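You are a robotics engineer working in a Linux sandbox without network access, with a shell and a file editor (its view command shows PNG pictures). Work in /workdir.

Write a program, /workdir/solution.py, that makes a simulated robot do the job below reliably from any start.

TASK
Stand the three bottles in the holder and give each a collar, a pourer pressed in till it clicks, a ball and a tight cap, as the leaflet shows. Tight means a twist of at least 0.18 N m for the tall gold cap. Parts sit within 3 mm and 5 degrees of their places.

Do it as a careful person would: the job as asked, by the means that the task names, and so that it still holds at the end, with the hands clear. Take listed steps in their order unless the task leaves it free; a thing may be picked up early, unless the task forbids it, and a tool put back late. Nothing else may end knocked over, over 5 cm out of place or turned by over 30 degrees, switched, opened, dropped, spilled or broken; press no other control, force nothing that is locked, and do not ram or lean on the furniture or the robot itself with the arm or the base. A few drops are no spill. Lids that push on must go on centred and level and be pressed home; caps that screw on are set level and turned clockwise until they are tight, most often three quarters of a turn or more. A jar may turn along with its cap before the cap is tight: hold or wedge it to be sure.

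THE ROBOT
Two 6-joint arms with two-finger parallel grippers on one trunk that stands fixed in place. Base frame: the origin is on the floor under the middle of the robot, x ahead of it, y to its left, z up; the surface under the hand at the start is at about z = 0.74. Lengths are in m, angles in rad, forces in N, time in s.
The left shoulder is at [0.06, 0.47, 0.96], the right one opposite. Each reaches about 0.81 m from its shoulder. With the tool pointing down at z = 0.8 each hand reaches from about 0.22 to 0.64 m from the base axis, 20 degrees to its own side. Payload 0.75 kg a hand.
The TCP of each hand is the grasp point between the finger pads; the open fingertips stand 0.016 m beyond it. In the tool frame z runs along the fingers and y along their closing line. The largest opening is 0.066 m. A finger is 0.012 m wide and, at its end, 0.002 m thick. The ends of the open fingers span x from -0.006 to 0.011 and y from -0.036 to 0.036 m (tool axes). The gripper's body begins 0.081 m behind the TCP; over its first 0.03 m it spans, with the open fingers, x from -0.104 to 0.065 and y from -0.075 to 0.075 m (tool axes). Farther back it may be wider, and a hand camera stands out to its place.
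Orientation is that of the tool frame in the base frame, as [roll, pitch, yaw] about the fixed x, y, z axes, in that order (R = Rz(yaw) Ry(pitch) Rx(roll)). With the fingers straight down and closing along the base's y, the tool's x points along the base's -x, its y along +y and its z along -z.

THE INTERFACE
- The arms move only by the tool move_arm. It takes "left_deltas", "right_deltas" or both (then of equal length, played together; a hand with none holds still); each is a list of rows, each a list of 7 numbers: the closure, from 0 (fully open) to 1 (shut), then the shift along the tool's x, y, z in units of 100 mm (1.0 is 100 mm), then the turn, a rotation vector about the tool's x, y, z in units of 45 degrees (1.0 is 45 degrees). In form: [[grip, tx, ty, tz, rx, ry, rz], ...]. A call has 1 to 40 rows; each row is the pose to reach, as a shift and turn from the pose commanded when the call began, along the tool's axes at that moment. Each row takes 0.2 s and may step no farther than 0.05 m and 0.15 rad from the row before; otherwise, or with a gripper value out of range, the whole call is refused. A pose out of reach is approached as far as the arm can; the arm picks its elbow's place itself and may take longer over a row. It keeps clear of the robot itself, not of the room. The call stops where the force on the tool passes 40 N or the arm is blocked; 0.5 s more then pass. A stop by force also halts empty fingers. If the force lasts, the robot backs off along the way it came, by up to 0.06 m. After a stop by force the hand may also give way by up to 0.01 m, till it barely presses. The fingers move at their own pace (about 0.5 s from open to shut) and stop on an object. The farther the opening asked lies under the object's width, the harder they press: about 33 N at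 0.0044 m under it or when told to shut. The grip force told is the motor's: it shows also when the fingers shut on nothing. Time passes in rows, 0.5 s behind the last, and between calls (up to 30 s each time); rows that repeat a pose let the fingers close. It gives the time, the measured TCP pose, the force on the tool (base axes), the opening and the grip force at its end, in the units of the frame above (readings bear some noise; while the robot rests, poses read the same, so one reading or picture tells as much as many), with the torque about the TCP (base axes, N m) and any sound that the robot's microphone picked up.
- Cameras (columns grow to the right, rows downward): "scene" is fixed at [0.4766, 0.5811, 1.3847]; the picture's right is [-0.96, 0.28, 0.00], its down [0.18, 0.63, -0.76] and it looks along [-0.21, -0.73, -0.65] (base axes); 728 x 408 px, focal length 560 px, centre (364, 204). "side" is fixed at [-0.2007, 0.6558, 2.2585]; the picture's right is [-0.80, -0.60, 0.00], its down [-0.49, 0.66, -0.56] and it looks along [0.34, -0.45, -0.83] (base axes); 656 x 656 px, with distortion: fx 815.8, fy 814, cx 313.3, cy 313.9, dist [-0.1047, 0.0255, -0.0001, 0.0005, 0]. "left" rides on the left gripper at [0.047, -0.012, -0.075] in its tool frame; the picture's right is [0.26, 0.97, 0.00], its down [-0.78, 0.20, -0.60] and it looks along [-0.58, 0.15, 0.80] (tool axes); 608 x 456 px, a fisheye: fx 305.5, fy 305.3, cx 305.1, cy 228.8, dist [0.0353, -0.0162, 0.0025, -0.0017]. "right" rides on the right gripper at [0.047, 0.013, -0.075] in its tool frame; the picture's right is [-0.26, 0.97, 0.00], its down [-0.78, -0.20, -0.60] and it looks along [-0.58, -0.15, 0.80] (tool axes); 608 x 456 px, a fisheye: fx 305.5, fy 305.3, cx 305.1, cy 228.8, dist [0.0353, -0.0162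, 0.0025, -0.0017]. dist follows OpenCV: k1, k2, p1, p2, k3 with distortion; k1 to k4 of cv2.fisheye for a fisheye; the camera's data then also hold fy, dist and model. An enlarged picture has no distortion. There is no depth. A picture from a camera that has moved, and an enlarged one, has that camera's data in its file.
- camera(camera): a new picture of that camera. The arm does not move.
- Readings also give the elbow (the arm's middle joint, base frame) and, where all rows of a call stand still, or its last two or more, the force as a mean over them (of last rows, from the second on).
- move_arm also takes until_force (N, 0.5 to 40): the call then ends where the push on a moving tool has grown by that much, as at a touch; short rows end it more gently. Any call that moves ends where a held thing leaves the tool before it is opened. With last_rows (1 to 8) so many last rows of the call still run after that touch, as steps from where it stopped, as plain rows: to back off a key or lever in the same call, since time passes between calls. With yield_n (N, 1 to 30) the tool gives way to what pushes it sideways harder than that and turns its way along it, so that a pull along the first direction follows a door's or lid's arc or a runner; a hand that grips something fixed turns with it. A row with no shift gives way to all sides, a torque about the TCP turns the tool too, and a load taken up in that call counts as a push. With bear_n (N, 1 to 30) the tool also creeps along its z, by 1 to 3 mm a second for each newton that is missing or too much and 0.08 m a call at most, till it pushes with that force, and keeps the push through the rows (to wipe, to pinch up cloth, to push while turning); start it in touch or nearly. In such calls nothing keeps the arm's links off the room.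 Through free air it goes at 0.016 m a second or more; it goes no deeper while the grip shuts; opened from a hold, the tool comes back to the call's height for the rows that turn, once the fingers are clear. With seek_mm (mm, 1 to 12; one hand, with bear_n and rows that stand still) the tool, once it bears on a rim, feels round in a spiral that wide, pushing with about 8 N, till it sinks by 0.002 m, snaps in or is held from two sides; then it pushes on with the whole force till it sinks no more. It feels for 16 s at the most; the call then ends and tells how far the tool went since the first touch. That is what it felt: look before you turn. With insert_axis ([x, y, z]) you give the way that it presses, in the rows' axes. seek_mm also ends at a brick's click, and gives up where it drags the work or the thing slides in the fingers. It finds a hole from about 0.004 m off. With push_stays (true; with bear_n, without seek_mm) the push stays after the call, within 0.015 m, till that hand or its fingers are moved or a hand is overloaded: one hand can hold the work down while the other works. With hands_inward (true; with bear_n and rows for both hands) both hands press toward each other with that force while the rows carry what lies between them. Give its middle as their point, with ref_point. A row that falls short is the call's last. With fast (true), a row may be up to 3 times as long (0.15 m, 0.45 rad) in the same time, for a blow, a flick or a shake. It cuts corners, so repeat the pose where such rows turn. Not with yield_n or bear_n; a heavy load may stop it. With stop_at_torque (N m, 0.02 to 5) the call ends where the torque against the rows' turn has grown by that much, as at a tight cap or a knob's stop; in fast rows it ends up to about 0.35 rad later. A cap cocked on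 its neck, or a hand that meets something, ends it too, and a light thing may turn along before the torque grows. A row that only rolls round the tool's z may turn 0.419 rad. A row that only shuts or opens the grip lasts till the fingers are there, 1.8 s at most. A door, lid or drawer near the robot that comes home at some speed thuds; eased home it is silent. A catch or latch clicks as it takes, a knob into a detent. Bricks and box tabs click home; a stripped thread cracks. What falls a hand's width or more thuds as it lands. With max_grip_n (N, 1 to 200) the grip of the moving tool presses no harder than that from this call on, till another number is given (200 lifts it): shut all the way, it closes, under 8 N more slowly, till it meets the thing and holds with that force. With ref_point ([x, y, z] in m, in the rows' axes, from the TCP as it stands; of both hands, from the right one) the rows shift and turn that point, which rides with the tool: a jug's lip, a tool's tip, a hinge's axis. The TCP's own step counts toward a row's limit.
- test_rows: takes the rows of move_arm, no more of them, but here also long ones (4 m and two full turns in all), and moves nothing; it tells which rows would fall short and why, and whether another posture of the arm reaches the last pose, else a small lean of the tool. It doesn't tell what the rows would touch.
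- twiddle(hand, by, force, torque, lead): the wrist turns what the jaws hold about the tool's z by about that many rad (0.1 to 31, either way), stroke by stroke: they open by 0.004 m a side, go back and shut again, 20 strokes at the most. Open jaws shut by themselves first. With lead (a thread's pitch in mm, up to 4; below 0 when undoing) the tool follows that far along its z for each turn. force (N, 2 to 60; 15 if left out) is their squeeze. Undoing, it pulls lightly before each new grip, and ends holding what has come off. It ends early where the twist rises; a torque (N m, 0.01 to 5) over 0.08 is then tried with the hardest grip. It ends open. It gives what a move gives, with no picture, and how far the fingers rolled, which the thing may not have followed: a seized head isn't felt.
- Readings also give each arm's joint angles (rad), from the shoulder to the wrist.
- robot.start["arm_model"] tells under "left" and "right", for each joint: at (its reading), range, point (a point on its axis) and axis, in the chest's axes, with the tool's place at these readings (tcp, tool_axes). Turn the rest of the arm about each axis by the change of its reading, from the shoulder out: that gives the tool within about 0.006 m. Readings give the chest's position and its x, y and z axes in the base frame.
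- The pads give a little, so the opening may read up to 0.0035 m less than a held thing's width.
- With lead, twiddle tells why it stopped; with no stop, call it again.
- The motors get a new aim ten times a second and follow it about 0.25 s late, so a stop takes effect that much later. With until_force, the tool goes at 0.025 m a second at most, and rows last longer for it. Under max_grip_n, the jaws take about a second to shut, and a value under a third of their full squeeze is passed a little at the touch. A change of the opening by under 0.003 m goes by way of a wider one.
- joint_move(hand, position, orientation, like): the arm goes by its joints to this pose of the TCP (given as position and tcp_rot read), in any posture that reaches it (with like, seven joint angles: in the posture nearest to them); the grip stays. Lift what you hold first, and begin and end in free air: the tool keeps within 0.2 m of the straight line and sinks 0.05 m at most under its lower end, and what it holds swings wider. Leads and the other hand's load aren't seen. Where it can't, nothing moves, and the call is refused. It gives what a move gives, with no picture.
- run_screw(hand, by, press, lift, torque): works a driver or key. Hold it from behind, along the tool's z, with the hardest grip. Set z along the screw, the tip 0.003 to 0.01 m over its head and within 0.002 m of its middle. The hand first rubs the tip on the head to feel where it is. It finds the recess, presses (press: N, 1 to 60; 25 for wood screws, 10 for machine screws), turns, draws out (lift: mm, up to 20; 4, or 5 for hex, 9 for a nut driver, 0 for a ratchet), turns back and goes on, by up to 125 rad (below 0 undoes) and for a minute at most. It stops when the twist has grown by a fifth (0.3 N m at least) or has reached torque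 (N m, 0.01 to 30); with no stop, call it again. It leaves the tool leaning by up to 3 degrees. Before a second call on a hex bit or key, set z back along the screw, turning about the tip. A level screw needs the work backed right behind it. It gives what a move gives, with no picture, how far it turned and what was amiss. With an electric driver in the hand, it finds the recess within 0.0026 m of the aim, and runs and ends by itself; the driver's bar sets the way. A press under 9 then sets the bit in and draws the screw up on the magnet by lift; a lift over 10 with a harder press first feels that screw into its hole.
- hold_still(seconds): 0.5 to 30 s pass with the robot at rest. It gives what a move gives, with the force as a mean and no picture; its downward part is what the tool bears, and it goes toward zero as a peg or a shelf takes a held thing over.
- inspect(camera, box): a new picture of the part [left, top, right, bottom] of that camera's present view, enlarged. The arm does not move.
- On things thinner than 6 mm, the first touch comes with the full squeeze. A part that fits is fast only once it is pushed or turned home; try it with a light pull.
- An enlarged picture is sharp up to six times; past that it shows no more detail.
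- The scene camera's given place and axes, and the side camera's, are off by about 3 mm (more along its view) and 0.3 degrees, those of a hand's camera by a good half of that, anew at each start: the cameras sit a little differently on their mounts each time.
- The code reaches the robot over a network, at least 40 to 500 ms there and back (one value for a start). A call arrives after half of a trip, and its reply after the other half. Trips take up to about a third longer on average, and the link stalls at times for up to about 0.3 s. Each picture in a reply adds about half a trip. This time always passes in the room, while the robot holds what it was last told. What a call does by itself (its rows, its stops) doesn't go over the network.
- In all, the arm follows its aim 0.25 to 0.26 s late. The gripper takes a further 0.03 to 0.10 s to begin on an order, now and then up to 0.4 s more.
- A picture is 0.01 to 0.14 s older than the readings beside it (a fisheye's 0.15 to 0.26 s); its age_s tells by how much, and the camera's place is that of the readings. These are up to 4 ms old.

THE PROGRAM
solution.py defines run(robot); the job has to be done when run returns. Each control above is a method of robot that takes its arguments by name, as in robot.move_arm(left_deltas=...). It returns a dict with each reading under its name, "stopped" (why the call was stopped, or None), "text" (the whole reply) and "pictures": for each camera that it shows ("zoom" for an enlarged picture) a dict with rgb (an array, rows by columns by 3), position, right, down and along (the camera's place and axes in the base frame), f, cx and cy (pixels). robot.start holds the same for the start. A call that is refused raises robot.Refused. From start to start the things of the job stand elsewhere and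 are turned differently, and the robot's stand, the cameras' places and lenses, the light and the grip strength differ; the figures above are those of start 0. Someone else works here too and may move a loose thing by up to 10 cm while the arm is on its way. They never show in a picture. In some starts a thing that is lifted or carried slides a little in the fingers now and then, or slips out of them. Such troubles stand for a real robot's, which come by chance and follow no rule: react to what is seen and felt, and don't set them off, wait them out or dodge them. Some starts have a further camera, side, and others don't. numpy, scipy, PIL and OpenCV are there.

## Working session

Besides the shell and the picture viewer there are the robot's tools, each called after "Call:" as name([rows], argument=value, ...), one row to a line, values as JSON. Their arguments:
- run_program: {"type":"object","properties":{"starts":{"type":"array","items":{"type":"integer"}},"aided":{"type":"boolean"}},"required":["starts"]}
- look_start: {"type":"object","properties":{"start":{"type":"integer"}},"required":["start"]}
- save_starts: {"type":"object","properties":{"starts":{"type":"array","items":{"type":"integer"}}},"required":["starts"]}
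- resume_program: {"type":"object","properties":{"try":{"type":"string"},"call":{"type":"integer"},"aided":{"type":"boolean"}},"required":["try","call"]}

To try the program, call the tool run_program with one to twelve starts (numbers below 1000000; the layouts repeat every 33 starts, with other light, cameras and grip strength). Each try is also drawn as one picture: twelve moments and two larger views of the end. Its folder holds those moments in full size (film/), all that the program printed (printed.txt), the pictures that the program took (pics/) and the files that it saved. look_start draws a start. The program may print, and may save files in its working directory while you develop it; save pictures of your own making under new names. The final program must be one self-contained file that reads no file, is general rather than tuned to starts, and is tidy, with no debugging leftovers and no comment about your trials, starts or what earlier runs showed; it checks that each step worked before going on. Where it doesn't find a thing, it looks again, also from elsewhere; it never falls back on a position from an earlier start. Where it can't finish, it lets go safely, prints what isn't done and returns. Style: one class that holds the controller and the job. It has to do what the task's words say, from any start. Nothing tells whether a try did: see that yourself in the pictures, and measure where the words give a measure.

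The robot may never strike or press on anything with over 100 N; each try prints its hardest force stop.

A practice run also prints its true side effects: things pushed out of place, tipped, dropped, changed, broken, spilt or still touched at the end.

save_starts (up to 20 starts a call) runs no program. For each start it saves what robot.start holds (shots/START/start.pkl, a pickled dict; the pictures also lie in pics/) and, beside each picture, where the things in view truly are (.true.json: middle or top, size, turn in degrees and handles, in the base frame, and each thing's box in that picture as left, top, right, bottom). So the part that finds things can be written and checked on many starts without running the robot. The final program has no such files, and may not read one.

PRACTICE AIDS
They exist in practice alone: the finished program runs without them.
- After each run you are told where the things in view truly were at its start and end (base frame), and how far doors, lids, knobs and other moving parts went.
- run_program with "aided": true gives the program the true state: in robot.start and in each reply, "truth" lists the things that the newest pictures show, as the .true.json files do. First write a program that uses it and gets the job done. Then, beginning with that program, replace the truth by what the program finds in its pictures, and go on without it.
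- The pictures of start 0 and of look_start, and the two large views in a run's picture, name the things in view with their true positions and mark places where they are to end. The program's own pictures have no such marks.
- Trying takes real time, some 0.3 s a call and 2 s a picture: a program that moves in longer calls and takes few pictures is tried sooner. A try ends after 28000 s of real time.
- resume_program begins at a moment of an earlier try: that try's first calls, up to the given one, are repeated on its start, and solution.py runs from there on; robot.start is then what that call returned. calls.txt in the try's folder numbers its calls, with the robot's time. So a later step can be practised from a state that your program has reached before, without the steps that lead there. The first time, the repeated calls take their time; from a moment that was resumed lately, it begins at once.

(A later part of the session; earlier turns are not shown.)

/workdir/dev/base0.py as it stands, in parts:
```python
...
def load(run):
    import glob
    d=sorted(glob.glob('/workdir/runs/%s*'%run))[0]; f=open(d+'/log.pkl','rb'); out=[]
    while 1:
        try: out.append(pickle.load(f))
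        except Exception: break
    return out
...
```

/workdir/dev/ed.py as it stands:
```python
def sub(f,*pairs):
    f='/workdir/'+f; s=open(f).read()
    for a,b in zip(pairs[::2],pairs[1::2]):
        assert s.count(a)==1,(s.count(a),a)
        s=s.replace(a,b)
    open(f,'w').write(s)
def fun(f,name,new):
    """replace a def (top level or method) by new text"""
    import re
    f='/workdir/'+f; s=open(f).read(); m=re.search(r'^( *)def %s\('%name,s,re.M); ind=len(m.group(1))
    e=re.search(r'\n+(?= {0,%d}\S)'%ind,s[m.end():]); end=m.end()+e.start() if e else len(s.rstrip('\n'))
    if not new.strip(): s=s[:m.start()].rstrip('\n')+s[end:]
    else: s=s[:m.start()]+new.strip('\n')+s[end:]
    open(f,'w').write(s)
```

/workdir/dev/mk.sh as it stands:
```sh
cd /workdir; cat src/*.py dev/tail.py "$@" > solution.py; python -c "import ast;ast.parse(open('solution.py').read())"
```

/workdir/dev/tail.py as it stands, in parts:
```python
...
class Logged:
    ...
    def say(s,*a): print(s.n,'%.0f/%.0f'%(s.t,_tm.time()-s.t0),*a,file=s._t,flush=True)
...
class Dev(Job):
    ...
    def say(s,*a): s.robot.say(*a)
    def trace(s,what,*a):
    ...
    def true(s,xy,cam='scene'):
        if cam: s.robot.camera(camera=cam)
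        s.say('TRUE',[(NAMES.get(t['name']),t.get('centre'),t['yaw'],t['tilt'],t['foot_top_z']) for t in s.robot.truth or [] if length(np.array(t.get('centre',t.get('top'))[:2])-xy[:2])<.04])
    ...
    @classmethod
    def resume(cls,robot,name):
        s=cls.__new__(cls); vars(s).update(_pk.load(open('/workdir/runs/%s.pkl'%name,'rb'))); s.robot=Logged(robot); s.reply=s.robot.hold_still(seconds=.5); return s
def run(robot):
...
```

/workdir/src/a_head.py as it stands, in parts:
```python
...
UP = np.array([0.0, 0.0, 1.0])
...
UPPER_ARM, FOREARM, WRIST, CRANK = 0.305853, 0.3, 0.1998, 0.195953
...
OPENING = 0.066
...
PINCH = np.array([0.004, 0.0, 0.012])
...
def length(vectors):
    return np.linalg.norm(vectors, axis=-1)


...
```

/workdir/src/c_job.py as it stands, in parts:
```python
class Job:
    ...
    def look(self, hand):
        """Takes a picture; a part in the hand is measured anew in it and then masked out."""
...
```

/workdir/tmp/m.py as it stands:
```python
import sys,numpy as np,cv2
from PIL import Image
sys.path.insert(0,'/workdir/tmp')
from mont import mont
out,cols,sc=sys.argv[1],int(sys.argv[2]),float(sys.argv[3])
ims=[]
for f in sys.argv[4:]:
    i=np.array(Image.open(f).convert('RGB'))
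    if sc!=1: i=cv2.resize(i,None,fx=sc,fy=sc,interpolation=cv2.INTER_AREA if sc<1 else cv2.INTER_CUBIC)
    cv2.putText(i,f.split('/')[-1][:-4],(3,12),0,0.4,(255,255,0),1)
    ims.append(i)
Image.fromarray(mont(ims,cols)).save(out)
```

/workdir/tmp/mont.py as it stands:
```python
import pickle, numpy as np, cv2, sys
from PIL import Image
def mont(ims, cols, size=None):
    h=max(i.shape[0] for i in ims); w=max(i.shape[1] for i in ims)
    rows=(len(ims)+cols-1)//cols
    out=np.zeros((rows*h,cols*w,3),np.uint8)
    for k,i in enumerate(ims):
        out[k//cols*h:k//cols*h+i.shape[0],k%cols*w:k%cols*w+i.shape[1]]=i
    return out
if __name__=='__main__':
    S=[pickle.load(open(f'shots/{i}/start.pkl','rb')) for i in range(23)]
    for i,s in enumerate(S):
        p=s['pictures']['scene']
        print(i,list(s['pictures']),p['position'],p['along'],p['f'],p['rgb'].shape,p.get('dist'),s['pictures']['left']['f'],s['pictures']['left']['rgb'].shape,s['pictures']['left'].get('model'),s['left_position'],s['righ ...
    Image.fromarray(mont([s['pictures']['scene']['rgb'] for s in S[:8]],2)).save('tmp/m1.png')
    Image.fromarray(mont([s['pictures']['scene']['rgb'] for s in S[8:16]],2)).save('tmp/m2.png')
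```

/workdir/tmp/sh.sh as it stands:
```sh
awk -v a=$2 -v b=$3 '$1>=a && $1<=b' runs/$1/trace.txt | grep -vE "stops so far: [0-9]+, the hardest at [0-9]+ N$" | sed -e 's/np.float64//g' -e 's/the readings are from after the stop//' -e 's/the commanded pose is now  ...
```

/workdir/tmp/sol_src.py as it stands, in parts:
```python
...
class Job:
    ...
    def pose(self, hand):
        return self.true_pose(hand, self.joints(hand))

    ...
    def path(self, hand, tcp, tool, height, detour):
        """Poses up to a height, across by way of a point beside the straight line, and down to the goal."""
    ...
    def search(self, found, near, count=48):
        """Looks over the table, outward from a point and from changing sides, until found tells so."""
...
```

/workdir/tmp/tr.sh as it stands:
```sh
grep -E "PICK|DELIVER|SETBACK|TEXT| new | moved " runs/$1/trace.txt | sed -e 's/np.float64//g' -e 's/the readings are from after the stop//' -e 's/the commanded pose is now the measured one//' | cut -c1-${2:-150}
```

View /workdir/tmp/m1.png

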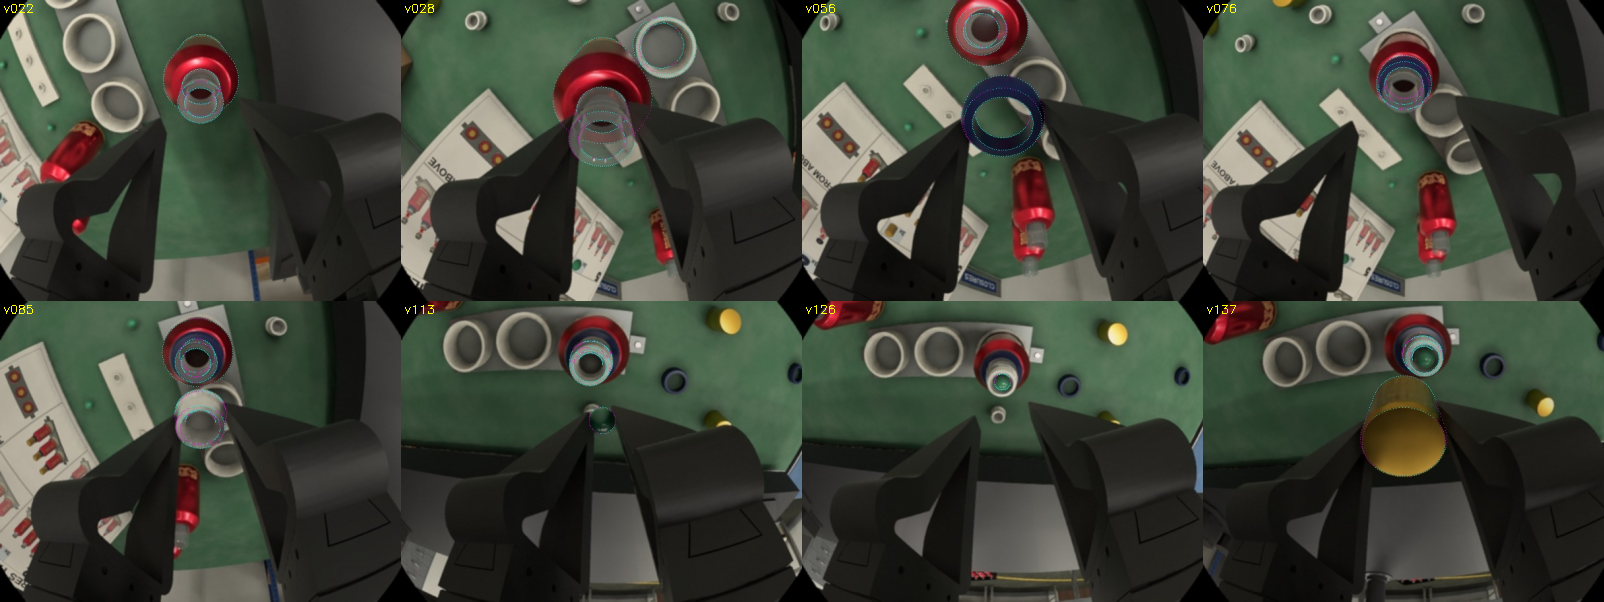

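```bash
cd /workdir && export OMP_NUM_THREADS=1; sh tmp/sh.sh 020_start1 176 185; sh tmp/sh.sh 020_start1 251 253; sh tmp/sh.sh 020_start4 38 70; sh tmp/tr.sh 020_start4 | grep -v "stops so" | sed -n 8,12p;  python tmp/m.py tmp/m1.png 3 0.8 runs/020_start1/v178.jpg runs/020_start1/v185.jpg runs/020_start1/v253.jpg runs/020_start4/v021.jpg runs/020_start4/v040.jpg runs/020_start4/v051.jpg; cat > tmp/t.py <<'E'
import sys,re; sys.path.insert(0,'/workdir/dev')
from tools import *
D=[]
for s in(0,1,4,18):
  for n,name,kw,r in load('020_start%d/'%s):
    if s==1 and 179<=n<=182: print(n,r['right_gripper_width'],r['right_position'])
    if name=='move_arm':
        h='left' if 'left_deltas' in kw else 'right'; D.append((r[h+'_joint angles'][3]-CRANK,length(np.array(r[h+'_contact_force']))))
D=np.array(D)
for a in np.arange(.2,1.3,.1):
    F=D[(D[:,0]>a)&(D[:,0]<a+.1),1]
    if len(F): print('%.1f'%a,len(F),np.sort(F)[-4:])
E
python tmp/t.py
```

```text
176 268/473 TRUE [('bottle', [0.41, -0.193, 0.821], 130.0, 0, [0.746, 0.896]), ('collar', [0.41, -0.193, 0.872], -106.0, 0, [0.866, 0.879]), ('pourer', [0.41, -0.193, 0.8
176 268/473 plan pourer [[4.6, 4.6], [3.2, 3.2]] 1 1
176 268/473 PICK right pourer [ 0.488 -0.231 0.74 ] lean -0.35 az 270 cost 3.2 ring [ 0.413 -0.101 0.746]
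176 268/473 route right [ 0.488 -0.239 0.799] cost 0.14 h 0.974 via [0. 0.] gap 15 slack 0.55 dips 0 11 rows 0.0s
177 271/477 follow r miss [ 1. 4. -8. 1. 9. 1.] .+++-- F [3.2, 0.7, 5.8] w 0.0364
178 271/479 spot pourer [ 0.488 -0.231 0.74 ] d [-0.3 -1.1 2.1] score 0.83 share 1.00 col 0.74
179 274/481 follow r miss [ 2. 1. -1. -2. -5. -2.] .+.+-- F [-1.2, -0.5, 4.9] w 0.0364
179 274/481 settle [ 0.8 0.5 -0.2]
180 275/483 SETBACK the fingers missed a pourer
183 279/489 follow r miss [ 0. -1. -3. -3. 5. 11.] .---++ F [-1.5, -0.1, -7.7] w 0.014
183 279/489 plan pourer [[4.5, 4.5], [3.4, 3.3]] 1 1
183 279/489 PICK right pourer [ 0.487 -0.232 0.741] lean -0.17 az 30 cost 3.3 ring [ 0.413 -0.101 0.746]
183 279/489 route right [ 0.492 -0.229 0.801] cost 0.07 h 0.843 via [0. 0.] gap 10 slack 0.35 dips 0 19 rows 0.0s
184 284/493 follow r miss [ 2. 2. -1. -3. -2. -0.] .++.-. F [3.7, 1.7, 4.5] w 0.036
185 284/495 spot pourer [ 0.487 -0.232 0.741] d [-16.2 8.6 -2.2] score 0.12 share 0.97 col 0.01
185 284/496 SETBACK a pourer is not where it was
251 440/736 new pourer [0.524 0.134 0.74 ] 0.3124162202458171
251 440/736 plan pourer [[1.7]] 0 0
251 440/736 PICK left pourer [0.524 0.134 0.74 ] lean 0.14 az 260 cost 1.7 ring [ 0.413 -0.008 0.746]
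251 440/736 route left [0.523 0.131 0.801] cost 0.25 h 0.979 via [0. 0.] gap 20 slack 0.02 dips 0 12 rows 0.0s
252 444/741 follow l miss [ 1. 3. -3. 2. -2. 2.] .+++-- F [3.3, -2.8, 4.6] w 0.036
253 444/742 spot pourer [0.524 0.134 0.74 ] d [ 3. -1.3 -3.2] score 0.19 share 1.00 col 0.45
253 444/743 SETBACK a pourer is not where it was
38 96/156 TRUE [('ball', [0.557, -0.38, 0.746], 78.0, 1, [0.74, 0.753])]
38 96/159 PICK right ball [ 0.308 -0.197 0.74 ] lean 0.0 az 310 cost 3.2 spot [ 0.518 -0.31 0.74 ]
38 96/159 route right [ 0.31 -0.2 0.787] cost 0.36 h 0.829 via [0. 0.] gap 13 slack 0.39 dips 0 16 rows 0.0s
39 104/168 follow r miss [-0. -3. 10. -0. -7. 0.] .++.-. F [3.4, 1.8, 5.3] w 0.0271
40 104/170 spot ball [ 0.308 -0.197 0.74 ] d [-0.4 0.1 0.4] score 0.65 share 1.00 col 1.00
41 107/174 follow r miss [ 1. 11. 5. -0. -12. 2.] .+..-. F [1.8, 1.4, 15.0] w 0.0267
41 107/174 settle [-1.7 -1.1 -4.8]
42 108/175 follow r miss [ 1. 11. 5. -0. -12. 2.] .++.-+ F [-0.6, -1.8, 16.3] w 0.0267
42 108/175 settle [-1.7 -1.1 -4.8]
43 109/177 follow r miss [ 1. 11. 3. 1. -7. 1.] .++.-+ F [3.4, 0.8, 20.8] w 0.026
43 109/177 settle [-1.9 -1.3 -4.7]
44 111/179 follow r miss [-0. 13. -1. 5. 0. -4.] .++.-. F [4.0, -0.8, 24.2] w 0.026
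44 111/179 settle [-1.9 -1.4 -4.6]
45 112/180 follow r miss [-0. 14. -3. 5. 3. -5.] .++.-. F [3.6, -2.2, 26.5] w 0.026
45 112/180 settle [-1.9 -1.4 -4.6]
46 113/182 follow r miss [-0. 14. -3. 5. 3. -6.] .++.-. F [2.2, -3.3, 25.4] w 0.026
46 113/182 settle [-2. -1.4 -4.6]
47 115/184 follow r miss [-1. 13. -2. 7. 1. -8.] .++.-. F [1.2, -6.2, 21.7] w 0.0262
47 115/184 settle [-1.7 -1.3 -4.6]
48 116/185 follow r miss [-1. 13. -2. 7. 1. -8.] .++.-. F [2.2, -2.6, 22.9] w 0.0262
48 116/185 SETBACK something is in the way of the right hand
49 118/188 follow r miss [ -3. 6. -11. -9. 10. 4.] .--.+. F [0.0, -0.9, -7.7] w 0.0271
49 118/191 PICK right ball [ 0.307 -0.197 0.74 ] lean 0.0 az 180 cost 2.9 spot [ 0.41 -0.418 0.74 ]
49 118/191 route right [ 0.303 -0.197 0.787] cost 0.01 h 0.804 via [0. 0.] gap 16 slack 0.39 dips 0 31 rows 0.0s
50 128/202 follow r miss [ 1. -7. -4. -1. 4. 7.] .++.-. F [1.1, 0.4, 5.3] w 0.0271
51 128/205 spot ball [ 0.307 -0.197 0.74 ] d [0.2 0.9 1.2] score 0.76 share 1.00 col 0.94
52 131/208 follow r miss [-2. -3. -1. 5. -2. -6.] .+..-. F [-8.8, -8.6, 10.8] w 0.0269
52 131/208 settle [1.3 1. 1.3]
53 132/210 follow r miss [-1. -0. 0. -1. -7. -2.] ...--+ F [-10.9, -12.3, 12.9] w 0.0265
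53 132/210 settle [1.2 0.8 1.3]
54 134/211 follow r miss [-0. -0. 0. -6. 1. 7.] ...--+ F [-5.9, -3.0, 14.2] w 0.0278
54 134/211 settle [ 0.5 -0.8 1.3]
55 135/213 TEXT move_arm stops so far: 1, the hardest at 40 N | stopped in row 1 (right hand): the force on the tool passed its limit at 40 N (); 
55 135/213 SETBACK the right arm was stopped: stopped in row 1 (right hand): the force on the tool passed its limit at 40 N (); 
59 140/220 follow r miss [ 1. -1. -2. -3. 3. 7.] .--.+. F [-2.1, -2.0, -8.5] w 0.0253
59 140/223 PICK right ball [ 0.307 -0.196 0.74 ] lean 0.0 az 50 cost 2.9 spot [ 0.41 -0.418 0.74 ]
59 140/223 route right [ 0.31 -0.193 0.787] cost 0.01 h 0.799 via [0. 0.] gap 15 slack 0.40 dips 0 17 rows 0.0s
60 148/232 follow r miss [ 1. -7. -1. -1. 6. -4.] .++.-. F [0.2, -1.2, 4.9] w 0.0269
61 148/235 spot ball [ 0.307 -0.196 0.74 ] d [ 1.1 -0. 1.1] score 0.83 share 1.00 col 1.00
62 152/238 follow r miss [ -0. 12. 0. 3. -14. -7.] .+..-. F [-13.4, -16.1, 24.7] w 0.0269
62 152/238 settle [ 0.1 0.4 -4.5]
63 153/239 follow r miss [ -1. 11. 2. 5. -16. -11.] .+..-. F [-13.7, -14.3, 24.7] w 0.0269
63 153/239 settle [ 0. 0.3 -4.5]
64 154/241 follow r miss [ -1. 11. 1. 5. -15. -12.] .+..-. F [-4.8, -2.2, 29.8] w 0.0269
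64 154/241 settle [ 0. 0.3 -4.5]
65 155/242 follow r miss [ -0. 14. -4. 2. -7. -10.] .+..-. F [-2.3, -0.6, 27.3] w 0.0269
65 155/242 settle [ 0.1 0.4 -4.4]
66 157/244 follow r miss [ 0. 14. -4. 1. -8. -9.] .+..-. F [-13.3, -13.3, 23.5] w 0.0269
66 157/244 settle [ 0.1 0.4 -4.5]
67 158/246 follow r miss [ 1. 14. -3. 1. -8. -9.] .+..-. F [-13.9, -15.6, 27.0] w 0.0269
67 158/246 settle [-0. 0.4 -4.5]
68 159/247 follow r miss [ 0. 14. -3. 1. -8. -11.] .+..-. F [-14.9, -14.7, 26.2] w 0.0269
68 159/247 settle [-0. 0.3 -4.5]
69 161/248 follow r miss [ 1. 14. -3. 1. -8. -11.] .+..-. F [-16.6, -17.6, 26.1] w 0.0269
70 162/250 TEXT move_arm stops so far: 2, the hardest at 41 N | stopped in row 1 (right hand): the force on the tool passed its limit at 41 N (); 
70 162/250 SETBACK the right arm was stopped: stopped in row 1 (right hand): the force on the tool passed its limit at 41 N (); 
70 162/250 SETBACK the right arm was stopped: stopped in row 1 (right hand): the force on the tool passed its limit at 41 N (); 
74 168/260 PICK right ball [ 0.309 -0.196  0.741] lean 0.14 az 0 cost 3.9 spot [ 0.518 -0.31   0.74 ]
76 174/270 SETBACK a ball is not where it was
77 177/273 PICK right bottle [0.248 0.083 0.74 ] lean 0.14 az 30 cost 1.2 ring [ 0.359 -0.243  0.746]
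85 192/297 DELIVER right bottle ring [ 0.359 -0.243  0.746] az 0Traceback (most recent call last):
  File "/workdir/tmp/m.py", line 8, in <module>
    i=np.array(Image.open(f).convert('RGB'))
               ~~~~~~~~~~^^^
    fp = builtins.open(filename, "rb")
FileNotFoundError: [Errno 2] No such file or directory: 'runs/020_start4/v021.jpg'
Traceback (most recent call last):
  File "/workdir/tmp/t.py", line 5, in <module>
    for n,name,kw,r in load('020_start%d/'%s):
                       ~~~~^^^^^^^^^^^^^^^^^^
  File "/workdir/dev/base0.py", line 49, in load
    d=sorted(glob.glob('/workdir/runs/%s*'%run))[0]; f=open(d+'/log.pkl','rb'); out=[]
                                                       ~~~~^^^^^^^^^^^^^^^^^^^
NotADirectoryError: [Errno 20] Not a directory: '/workdir/runs/020_start0/calls.txt/log.pkl'
```

View /workdir/tmp/m1.png

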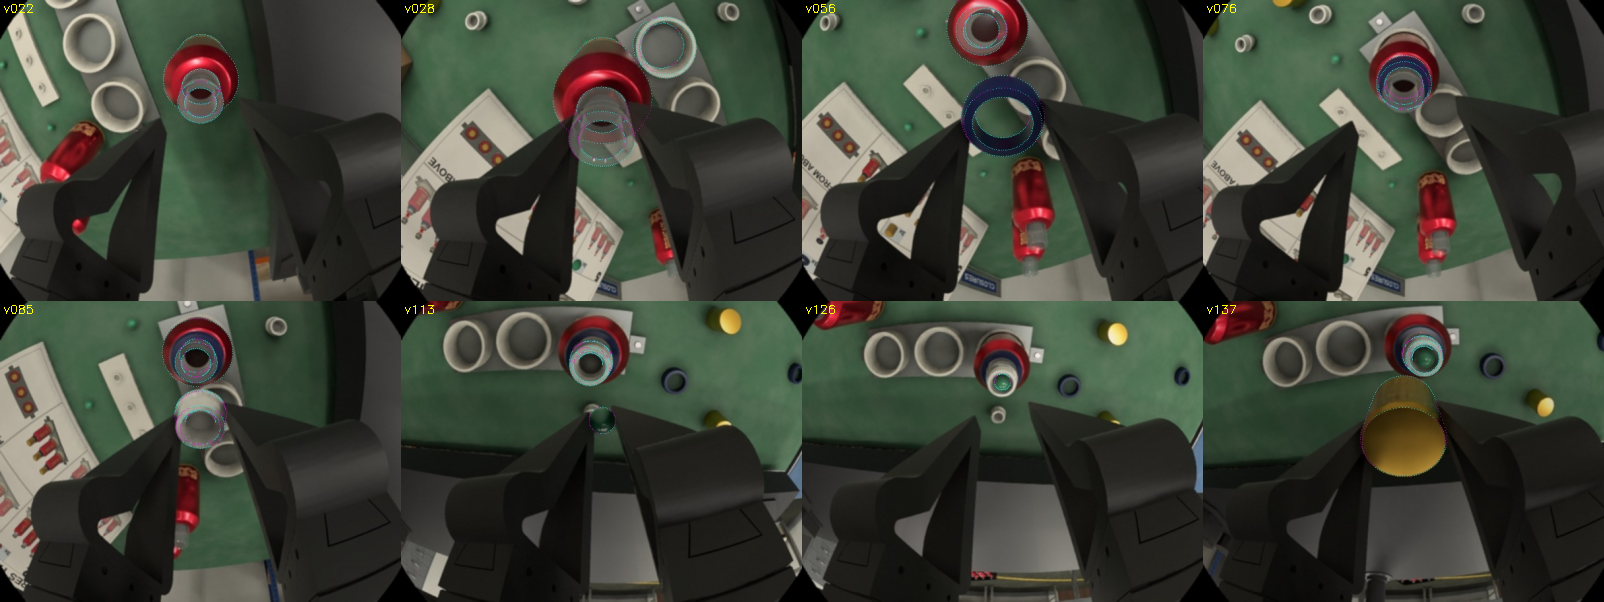

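```bash
cd /workdir && export OMP_NUM_THREADS=1; rm tmp/m1.png; python tmp/m.py tmp/m1.png 3 0.8 runs/020_start1/v178.jpg runs/020_start1/v185.jpg runs/020_start1/v253.jpg runs/020_start4/v022.jpg runs/020_start4/v040.jpg runs/020_start4/v051.jpg; sed -i "s#020_start%d/#020_start%d#" tmp/t.py; python tmp/t.py
```

```text
179 0.0364 [0.4815, -0.2393, 0.7686]
180 0.0 [0.4815, -0.2393, 0.7684]
181 0.0 [0.481, -0.2394, 0.7682]
182 0.014 [0.4814, -0.2401, 0.7682]
0.2 57 [30.575 30.888 30.955 31.945]
0.3 157 [36.561 36.901 37.89  38.211]
0.4 57 [34.833 35.539 36.035 36.505]
0.5 85 [34.214 34.3   34.949 35.842]
0.6 110 [30.14  30.455 31.054 31.632]
0.7 77 [26.916 27.064 27.891 28.763]
0.8 89 [25.864 25.95  26.55  27.404]
0.9 148 [24.363 24.611 24.738 25.185]
1.0 63 [18.213 19.915 20.969 21.22 ]
1.1 113 [18.515 19.698 20.19  20.534]
1.2 47 [13.74  16.604 19.261 20.012]
```

View /workdir/tmp/m1.png

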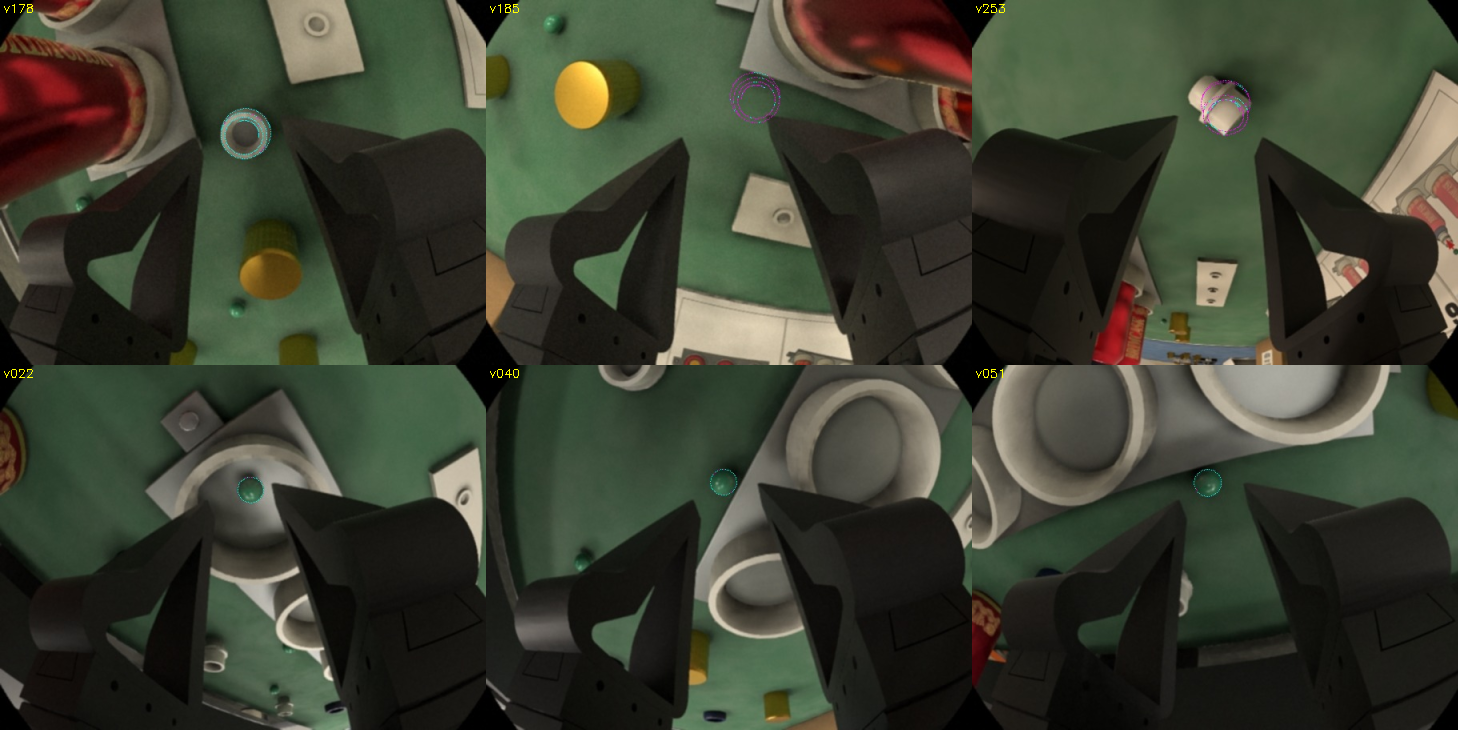

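```bash
cd /workdir && cat > tmp/gs.py <<'E'
import sys,re,glob,numpy as np
from collections import defaultdict
D=defaultdict(list)
for d in sys.argv[1:]:
  for f in sorted(glob.glob('/workdir/runs/%s*/trace.txt'%d)):
    cur=None; w=None
    for l in open(f):
        m=re.search(r'PICK (\w)\w+ (\w+) .* lean (\S+) az (\d+)',l)
        if m: cur=m.groups()
        m=re.search(r' w (\S+)$',l)
        if m: w=float(m.group(1))*1e3
        m=re.search(r'held \w+ mid \[(.*?)\] axis \[(.*?)\] score (\S+)',l)
        if m and cur:
            p=[float(x) for x in m.group(1).split()]; a=[float(x) for x in m.group(2).split()]
            D[cur[1]].append('%s%s l%d w%.1f x%.1f z%.1f t%d/%d s%s'%(f.split('start')[1].split('/')[0],cur[0],round(np.degrees(float(cur[2]))),w,p[0],p[2],round(np.degrees(np.arctan2(-a[0],-a[2])-float(cur[2]))),round(np.degrees(a[1])),m.group(3)[1:])); cur=None
for k,v in D.items(): print(k,' | '.join(v))
E
python tmp/gs.py 020
```

```text
bottle 0l l0 w26.2 x4.5 z10.2 t-1/-1 s.49 | 0r l0 w25.9 x4.4 z12.1 t0/0 s.63 | 0l l8 w26.2 x4.3 z11.8 t0/0 s.54 | 1r l0 w25.9 x3.9 z13.0 t0/0 s.64 | 1l l8 w26.3 x4.7 z12.5 t0/0 s.61 | 1l l32 w26.3 x4.5 z12.1 t0/0 s.45 | 18r l0 w26.5 x4.4 z12.5 t0/0 s.58 | 18r l8 w26.5 x2.9 z10.3 t0/-1 s.49 | 18l l16 w26.0 x3.0 z11.0 t0/-1 s.60 | 4r l8 w26.5 x4.2 z12.4 t0/0 s.55 | 4r l16 w26.0 x3.2 z13.4 t0/1 s.58 | 4l l16 w26.0 x4.7 z11.6 t0/0 s.58
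collar 0r l0 w37.8 x4.3 z10.8 t0/0 s.75 | 0r l0 w38.1 x3.9 z12.9 t-1/0 s.74 | 0r l8 w37.8 x4.0 z11.6 t0/0 s.76 | 1r l0 w38.9 x5.5 z12.2 t0/0 s.72 | 1r l8 w38.2 x4.0 z11.8 t-1/0 s.75 | 1r l0 w37.8 x3.3 z13.4 t-1/0 s.75 | 18r l0 w38.2 x4.6 z12.5 t0/0 s.73 | 18r l0 w37.7 x5.2 z12.9 t-1/0 s.69 | 18r l16 w38.5 x3.6 z12.5 t0/0 s.75 | 4r l0 w38.9 x4.4 z10.7 t-1/1 s.70 | 4r l-10 w37.7 x5.2 z12.2 t-1/1 s.68 | 4r l0 w38.6 x3.9 z10.1 t0/1 s.69
pourer 0r l0 w20.6 x3.6 z11.6 t0/-1 s.53 | 0r l8 w20.6 x3.8 z12.3 t0/0 s.58 | 0r l0 w20.3 x3.3 z12.5 t2/-3 s.56 | 1r l0 w24.5 x3.5 z9.5 t1/0 s.64 | 1r l-20 w20.9 x2.9 z13.4 t1/0 s.79 | 18r l-20 w20.0 x6.3 z14.1 t0/0 s.68 | 18r l0 w20.3 x4.5 z13.5 t1/0 s.59 | 18r l0 w20.5 x2.8 z11.9 t0/0 s.54 | 18r l16 w24.0 x4.3 z11.1 t0/0 s.64 | 4r l-10 w23.9 x4.5 z11.2 t-1/1 s.63 | 4r l-10 w20.0 x5.5 z13.0 t0/1 s.71 | 4r l0 w23.9 x1.5 z10.4 t3/-2 s.61
ball 0r l-10 w11.2 x3.9 z12.5 t0/0 s.67 | 0l l16 w11.2 x5.2 z15.1 t0/0 s.62 | 0r l-20 w11.2 x3.3 z13.2 t0/0 s.61 | 18r l0 w11.2 x5.1 z12.9 t0/0 s.87 | 18r l8 w11.2 x3.7 z14.7 t0/0 s.75 | 18l l16 w11.2 x4.4 z14.1 t0/0 s.69 | 4r l0 w11.3 x4.6 z11.6 t0/0 s.65 | 4r l0 w11.3 x4.4 z12.5 t0/0 s.60 | 4r l-10 w11.3 x3.5 z14.6 t0/0 s.66
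cap 0r l0 w32.9 x5.0 z9.1 t0/0 s.84 | 0r l0 w33.6 x5.0 z11.8 t0/0 s.80 | 0r l-10 w33.3 x3.9 z10.2 t0/-1 s.78 | 1r l0 w33.5 x3.7 z11.3 t-1/0 s.81 | 18r l0 w33.8 x5.3 z11.9 t-1/0 s.71 | 18r l16 w33.5 x3.9 z12.4 t0/0 s.85 | 18r l0 w33.5 x2.0 z11.4 t-1/0 s.75
```

```bash
cd /workdir && ls runs/020_start1/*.pkl | tr '\n' ' ' | sed 's#runs/020_start1/##g'; cat > dev/exp3.py <<'E'
def run(robot):
    s=Dev.resume(robot,'020_start1/state176'); h='right'; p=np.array([.485,-.23,.74]); tool=s.pose(h)[1]; ax=UP@tool
    s.arms[h].load=Record(kind='pourer',foot=PINCH-.021*ax,axis=ax); s.look(h); s.true(p,None)
    for w in(.030,.026,.0225,.019,.015,0):
        s.reply=s.robot.move_arm(right_deltas=[[1-w/OPENING,0,0,0,0,0,0]]*2); s.say(w,s.reply['right_gripper_width'],s.reply['right_gripper_force']); s.look(h); s.true(p,None)
E
sh dev/mk.sh dev/exp3.py
```

```text
log.pkl state112.pkl state117.pkl state126.pkl state138.pkl state145.pkl state159.pkl state164.pkl state176.pkl state183.pkl state186.pkl state191.pkl state2.pkl state206.pkl state25.pkl state254.pkl state36.pkl state41.pkl state54.pkl state60.pkl state74.pkl state79.pkl state93.pkl state99.pkl 
```

Call:
resume_program(try="020_start1", call=179, aided=true)

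```text
start 1: the program crashed; ended at 275 s after 2 calls; force stops 0; side effects: none; picture: runs/021_start1/film.png
truly, at the start (base frame, m): small red bottle middle [0.433, 0.379, 0.815], turned -156.0 degrees; neck collar middle [0.307, -0.264, 0.746], turned -79.0 degrees; valve ball middle [0.496, 0.232, 0.746], turned -103.0 degrees; small red bottle middle [0.28, 0.01, 0.815], turned 165.0 degrees; neck collar middle [0.28, -0.079, 0.746], turned 0.0 degrees; valve ball middle [0.35, -0.249, 0.746], turned -74.0 degrees; small red bottle middle [0.515, 0.06, 0.815], turned -48.0 degrees; neck collar middle [0.305, -0.184, 0.746], turned -97.0 degrees; valve ball middle [0.443, -0.358, 0.746], turned -62.0 degrees; pourer middle [0.483, -0.23, 0.753], turned -94.0 degrees; tall gold cap middle [0.474, -0.152, 0.759], turned -18.0 degrees; pourer middle [0.236, -0.217, 0.753], turned 4.0 degrees; tall gold cap middle [0.48, -0.305, 0.759], turned -140.0 degrees; pourer middle [0.626, -0.416, 0.753], turned -97.0 degrees; tall gold cap middle [0.483, -0.425, 0.759], turned 68.0 degrees; ball rest middle [0.535, -0.13, 0.744], turned -90.0 degrees
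truly, at the end (base frame, m): small red bottle middle [0.411, -0.008, 0.821], turned 163.0 degrees; neck collar middle [0.41, -0.1, 0.872], turned -69.0 degrees; valve ball middle [0.496, 0.232, 0.746], turned -103.0 degrees; small red bottle middle [0.41, -0.193, 0.821], turned 130.0 degrees; neck collar middle [0.411, -0.007, 0.872], turned 31.0 degrees; valve ball middle [0.35, -0.249, 0.746], turned -74.0 degrees; small red bottle middle [0.41, -0.1, 0.821], turned -68.0 degrees; neck collar middle [0.41, -0.193, 0.872], turned -106.0 degrees; valve ball middle [0.443, -0.358, 0.746], turned -62.0 degrees; pourer middle [0.483, -0.23, 0.753], turned -94.0 degrees; tall gold cap middle [0.368, -0.414, 0.759], turned -49.0 degrees; pourer middle [0.236, -0.217, 0.753], turned 4.0 degrees; tall gold cap middle [0.48, -0.305, 0.759], turned -140.0 degrees; pourer middle [0.41, -0.193, 0.898], turned -66.0 degrees; tall gold cap middle [0.483, -0.425, 0.759], turned 68.0 degrees; ball rest middle [0.535, -0.13, 0.744], turned -90.0 degrees
Traceback (most recent call last):
  File "solution.py", line 1288, in run
    s.arms[h].load=Record(kind='pourer',foot=PINCH-.021*ax,axis=ax); s.look(h); s.true(p,None)
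                                                                     ~~~~~~^^^
  File "solution.py", line 512, in look
    view, load = self.view_of(hand, self.robot.camera(camera=hand)['pictures'][hand]), self.arms[hand].load
                 ~~~~~~~~~~~~^^^^^^^^^^^^^^^^^^^^^^^^^^^^^^^^^^^^^^^^^^^^^^^^^^^^^^^^
  File "solution.py", line 505, in view_of
    view = self.lens(hand)
  File "solution.py", line 492, in lens
    picture = self.robot.start['pictures'][hand]
              ~~~~~~~~~~~~~~~~~~~~~~~~~~~~^^^^^^
KeyError: 'right'
```

```bash
cd /workdir && cut -c1-150 runs/021_start1/trace.txt; python tmp/m.py tmp/m1.png 3 0.8 runs/021_start1/v002.jpg runs/021_start1/v008.jpg runs/021_start1/v014.jpg
```

```text
Traceback (most recent call last):
  File "/workdir/tmp/m.py", line 8, in <module>
    i=np.array(Image.open(f).convert('RGB'))
               ~~~~~~~~~~^^^
FileNotFoundError: [Errno 2] No such file or directory: 'runs/021_start1/v002.jpg'
```

View /workdir/tmp/m1.png

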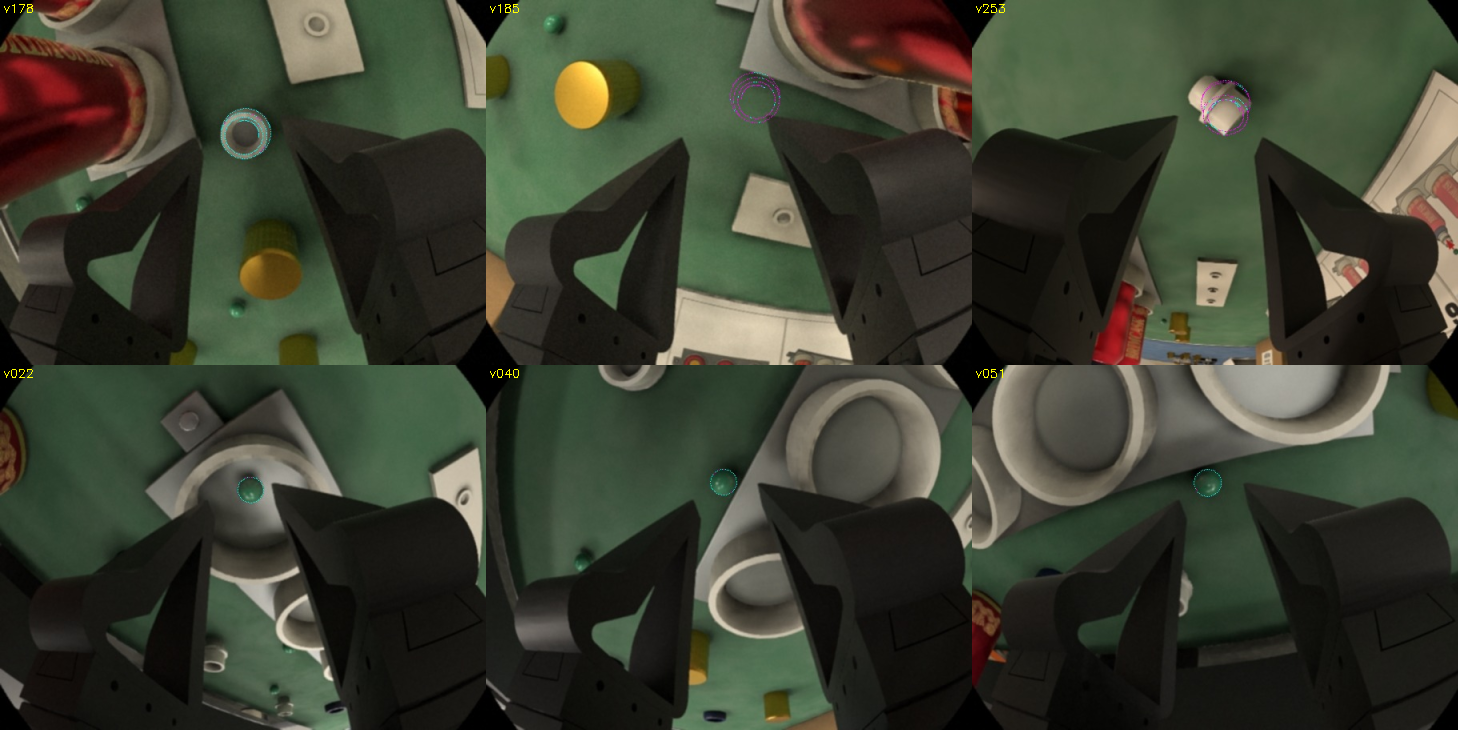

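```bash
cd /workdir && sed -i '1a import os\nos.path.exists(__import__("sys").argv[1]) and os.remove(__import__("sys").argv[1])' tmp/m.py && python - <<'E'
import sys; sys.path.insert(0,'/workdir/dev')
from ed import *
sub('dev/tail.py',"s.robot=Logged(robot); s.reply","s.robot=Logged(robot); P=_pk.load(open('/workdir/runs/%s/log.pkl'%(first or name.split('/')[0]),'rb'))[3]['pictures']\n        s.robot.start=dict(robot.start,truth=robot.start.get('truth') or ('truth' in robot.start),pictures={c:dict(p,rgb=cv2.imdecode(p['rgb'],1)) for c,p in P.items()}); s.relief=s.relief.astype(float); s.reply","def resume(cls,robot,name):","def resume(cls,robot,name,first=None):")
E
sh dev/mk.sh dev/exp3.py
```

```text
(no output)
```

Call:
resume_program(try="020_start1", call=179, aided=true)

```text
start 1: the program ran to its end; ended at 283 s after 14 calls; force stops 0; side effects: cl pourer is still touched; picture: runs/022_start1/film.png
truly, at the start (base frame, m): small red bottle middle [0.433, 0.379, 0.815], turned -156.0 degrees; neck collar middle [0.307, -0.264, 0.746], turned -79.0 degrees; valve ball middle [0.496, 0.232, 0.746], turned -103.0 degrees; small red bottle middle [0.28, 0.01, 0.815], turned 165.0 degrees; neck collar middle [0.28, -0.079, 0.746], turned 0.0 degrees; valve ball middle [0.35, -0.249, 0.746], turned -74.0 degrees; small red bottle middle [0.515, 0.06, 0.815], turned -48.0 degrees; neck collar middle [0.305, -0.184, 0.746], turned -97.0 degrees; valve ball middle [0.443, -0.358, 0.746], turned -62.0 degrees; pourer middle [0.483, -0.23, 0.753], turned -94.0 degrees; tall gold cap middle [0.474, -0.152, 0.759], turned -18.0 degrees; pourer middle [0.236, -0.217, 0.753], turned 4.0 degrees; tall gold cap middle [0.48, -0.305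, 0.759], turned -140.0 degrees; pourer middle [0.626, -0.416, 0.753], turned -97.0 degrees; tall gold cap middle [0.483, -0.425, 0.759], turned 68.0 degrees; ball rest middle [0.535, -0.13, 0.744], turned -90.0 degrees
truly, at the end (base frame, m): small red bottle middle [0.411, -0.008, 0.821], turned 163.0 degrees; neck collar middle [0.41, -0.1, 0.872], turned -69.0 degrees; valve ball middle [0.496, 0.232, 0.746], turned -103.0 degrees; small red bottle middle [0.41, -0.193, 0.821], turned 130.0 degrees; neck collar middle [0.411, -0.007, 0.872], turned 31.0 degrees; valve ball middle [0.35, -0.249, 0.746], turned -74.0 degrees; small red bottle middle [0.41, -0.1, 0.821], turned -68.0 degrees; neck collar middle [0.41, -0.193, 0.872], turned -106.0 degrees; valve ball middle [0.443, -0.358, 0.746], turned -62.0 degrees; pourer middle [0.482, -0.227, 0.754], turned -107.0 degrees; tall gold cap middle [0.368, -0.414, 0.759], turned -49.0 degrees; pourer middle [0.236, -0.217, 0.753], turned 4.0 degrees; tall gold cap middle [0.48, -0.305, 0.759], turned -140.0 degrees; pourer middle [0.41, -0.193, 0.898], turned -66.0 degrees; tall gold cap middle [0.483, -0.425, 0.759], turned 68.0 degrees; ball rest middle [0.535, -0.13, 0.744], turned -90.0 degrees
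```

```bash
cd /workdir && cut -c1-150 runs/022_start1/trace.txt; python tmp/m.py tmp/m1.png 3 0.8 runs/022_start1/v002.jpg runs/022_start1/v008.jpg runs/022_start1/v014.jpg
```

```text
2 275/3 held pourer mid [ 4.8  1.2 11.3] axis [ 0.336 -0.011 -0.942] score 0.73 share 1.00
2 275/3 TRUE [('pourer', [0.483, -0.23, 0.753], -94.0, 0, [0.74, 0.767])]
3 276/5 0.03 0.0302 0.0
4 276/7 held pourer mid [ 4.9  1.4 11. ] axis [ 0.334 -0.011 -0.943] score 0.69 share 0.99
4 276/7 TRUE [('pourer', [0.483, -0.23, 0.753], -94.0, 0, [0.74, 0.767])]
5 278/8 0.026 0.0263 0.1
6 278/9 held pourer mid [ 5.5 -0.3 10.3] axis [ 0.335 -0.021 -0.942] score 0.65 share 0.88
6 278/9 TRUE [('pourer', [0.481, -0.23, 0.753], -94.0, 0, [0.74, 0.767])]
7 279/11 0.0225 0.0245 11.3
8 279/13 held pourer mid [ 8.2 -0.1 10.9] axis [ 0.345  0.012 -0.938] score 0.78 share 0.88
8 279/13 TRUE [('pourer', [0.482, -0.227, 0.754], -107.0, 1, [0.74, 0.768])]
9 280/15 0.019 0.0238 31.9
10 280/17 held pourer mid [ 8.2 -0.1 10.9] axis [ 0.345  0.015 -0.938] score 0.77 share 0.86
10 280/17 TRUE [('pourer', [0.482, -0.227, 0.754], -107.0, 1, [0.74, 0.768])]
11 281/18 0.015 0.0238 31.3
12 281/20 held pourer mid [ 8.2 -0.1 10.8] axis [ 0.346  0.014 -0.938] score 0.76 share 0.85
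12 281/20 TRUE [('pourer', [0.482, -0.227, 0.754], -107.0, 1, [0.74, 0.768])]
13 283/22 0 0.0238 31.6
14 283/23 held pourer mid [ 8.2 -0.1 10.8] axis [ 0.347  0.014 -0.938] score 0.77 share 0.86
14 283/23 TRUE [('pourer', [0.482, -0.227, 0.754], -107.0, 1, [0.74, 0.768])]
```

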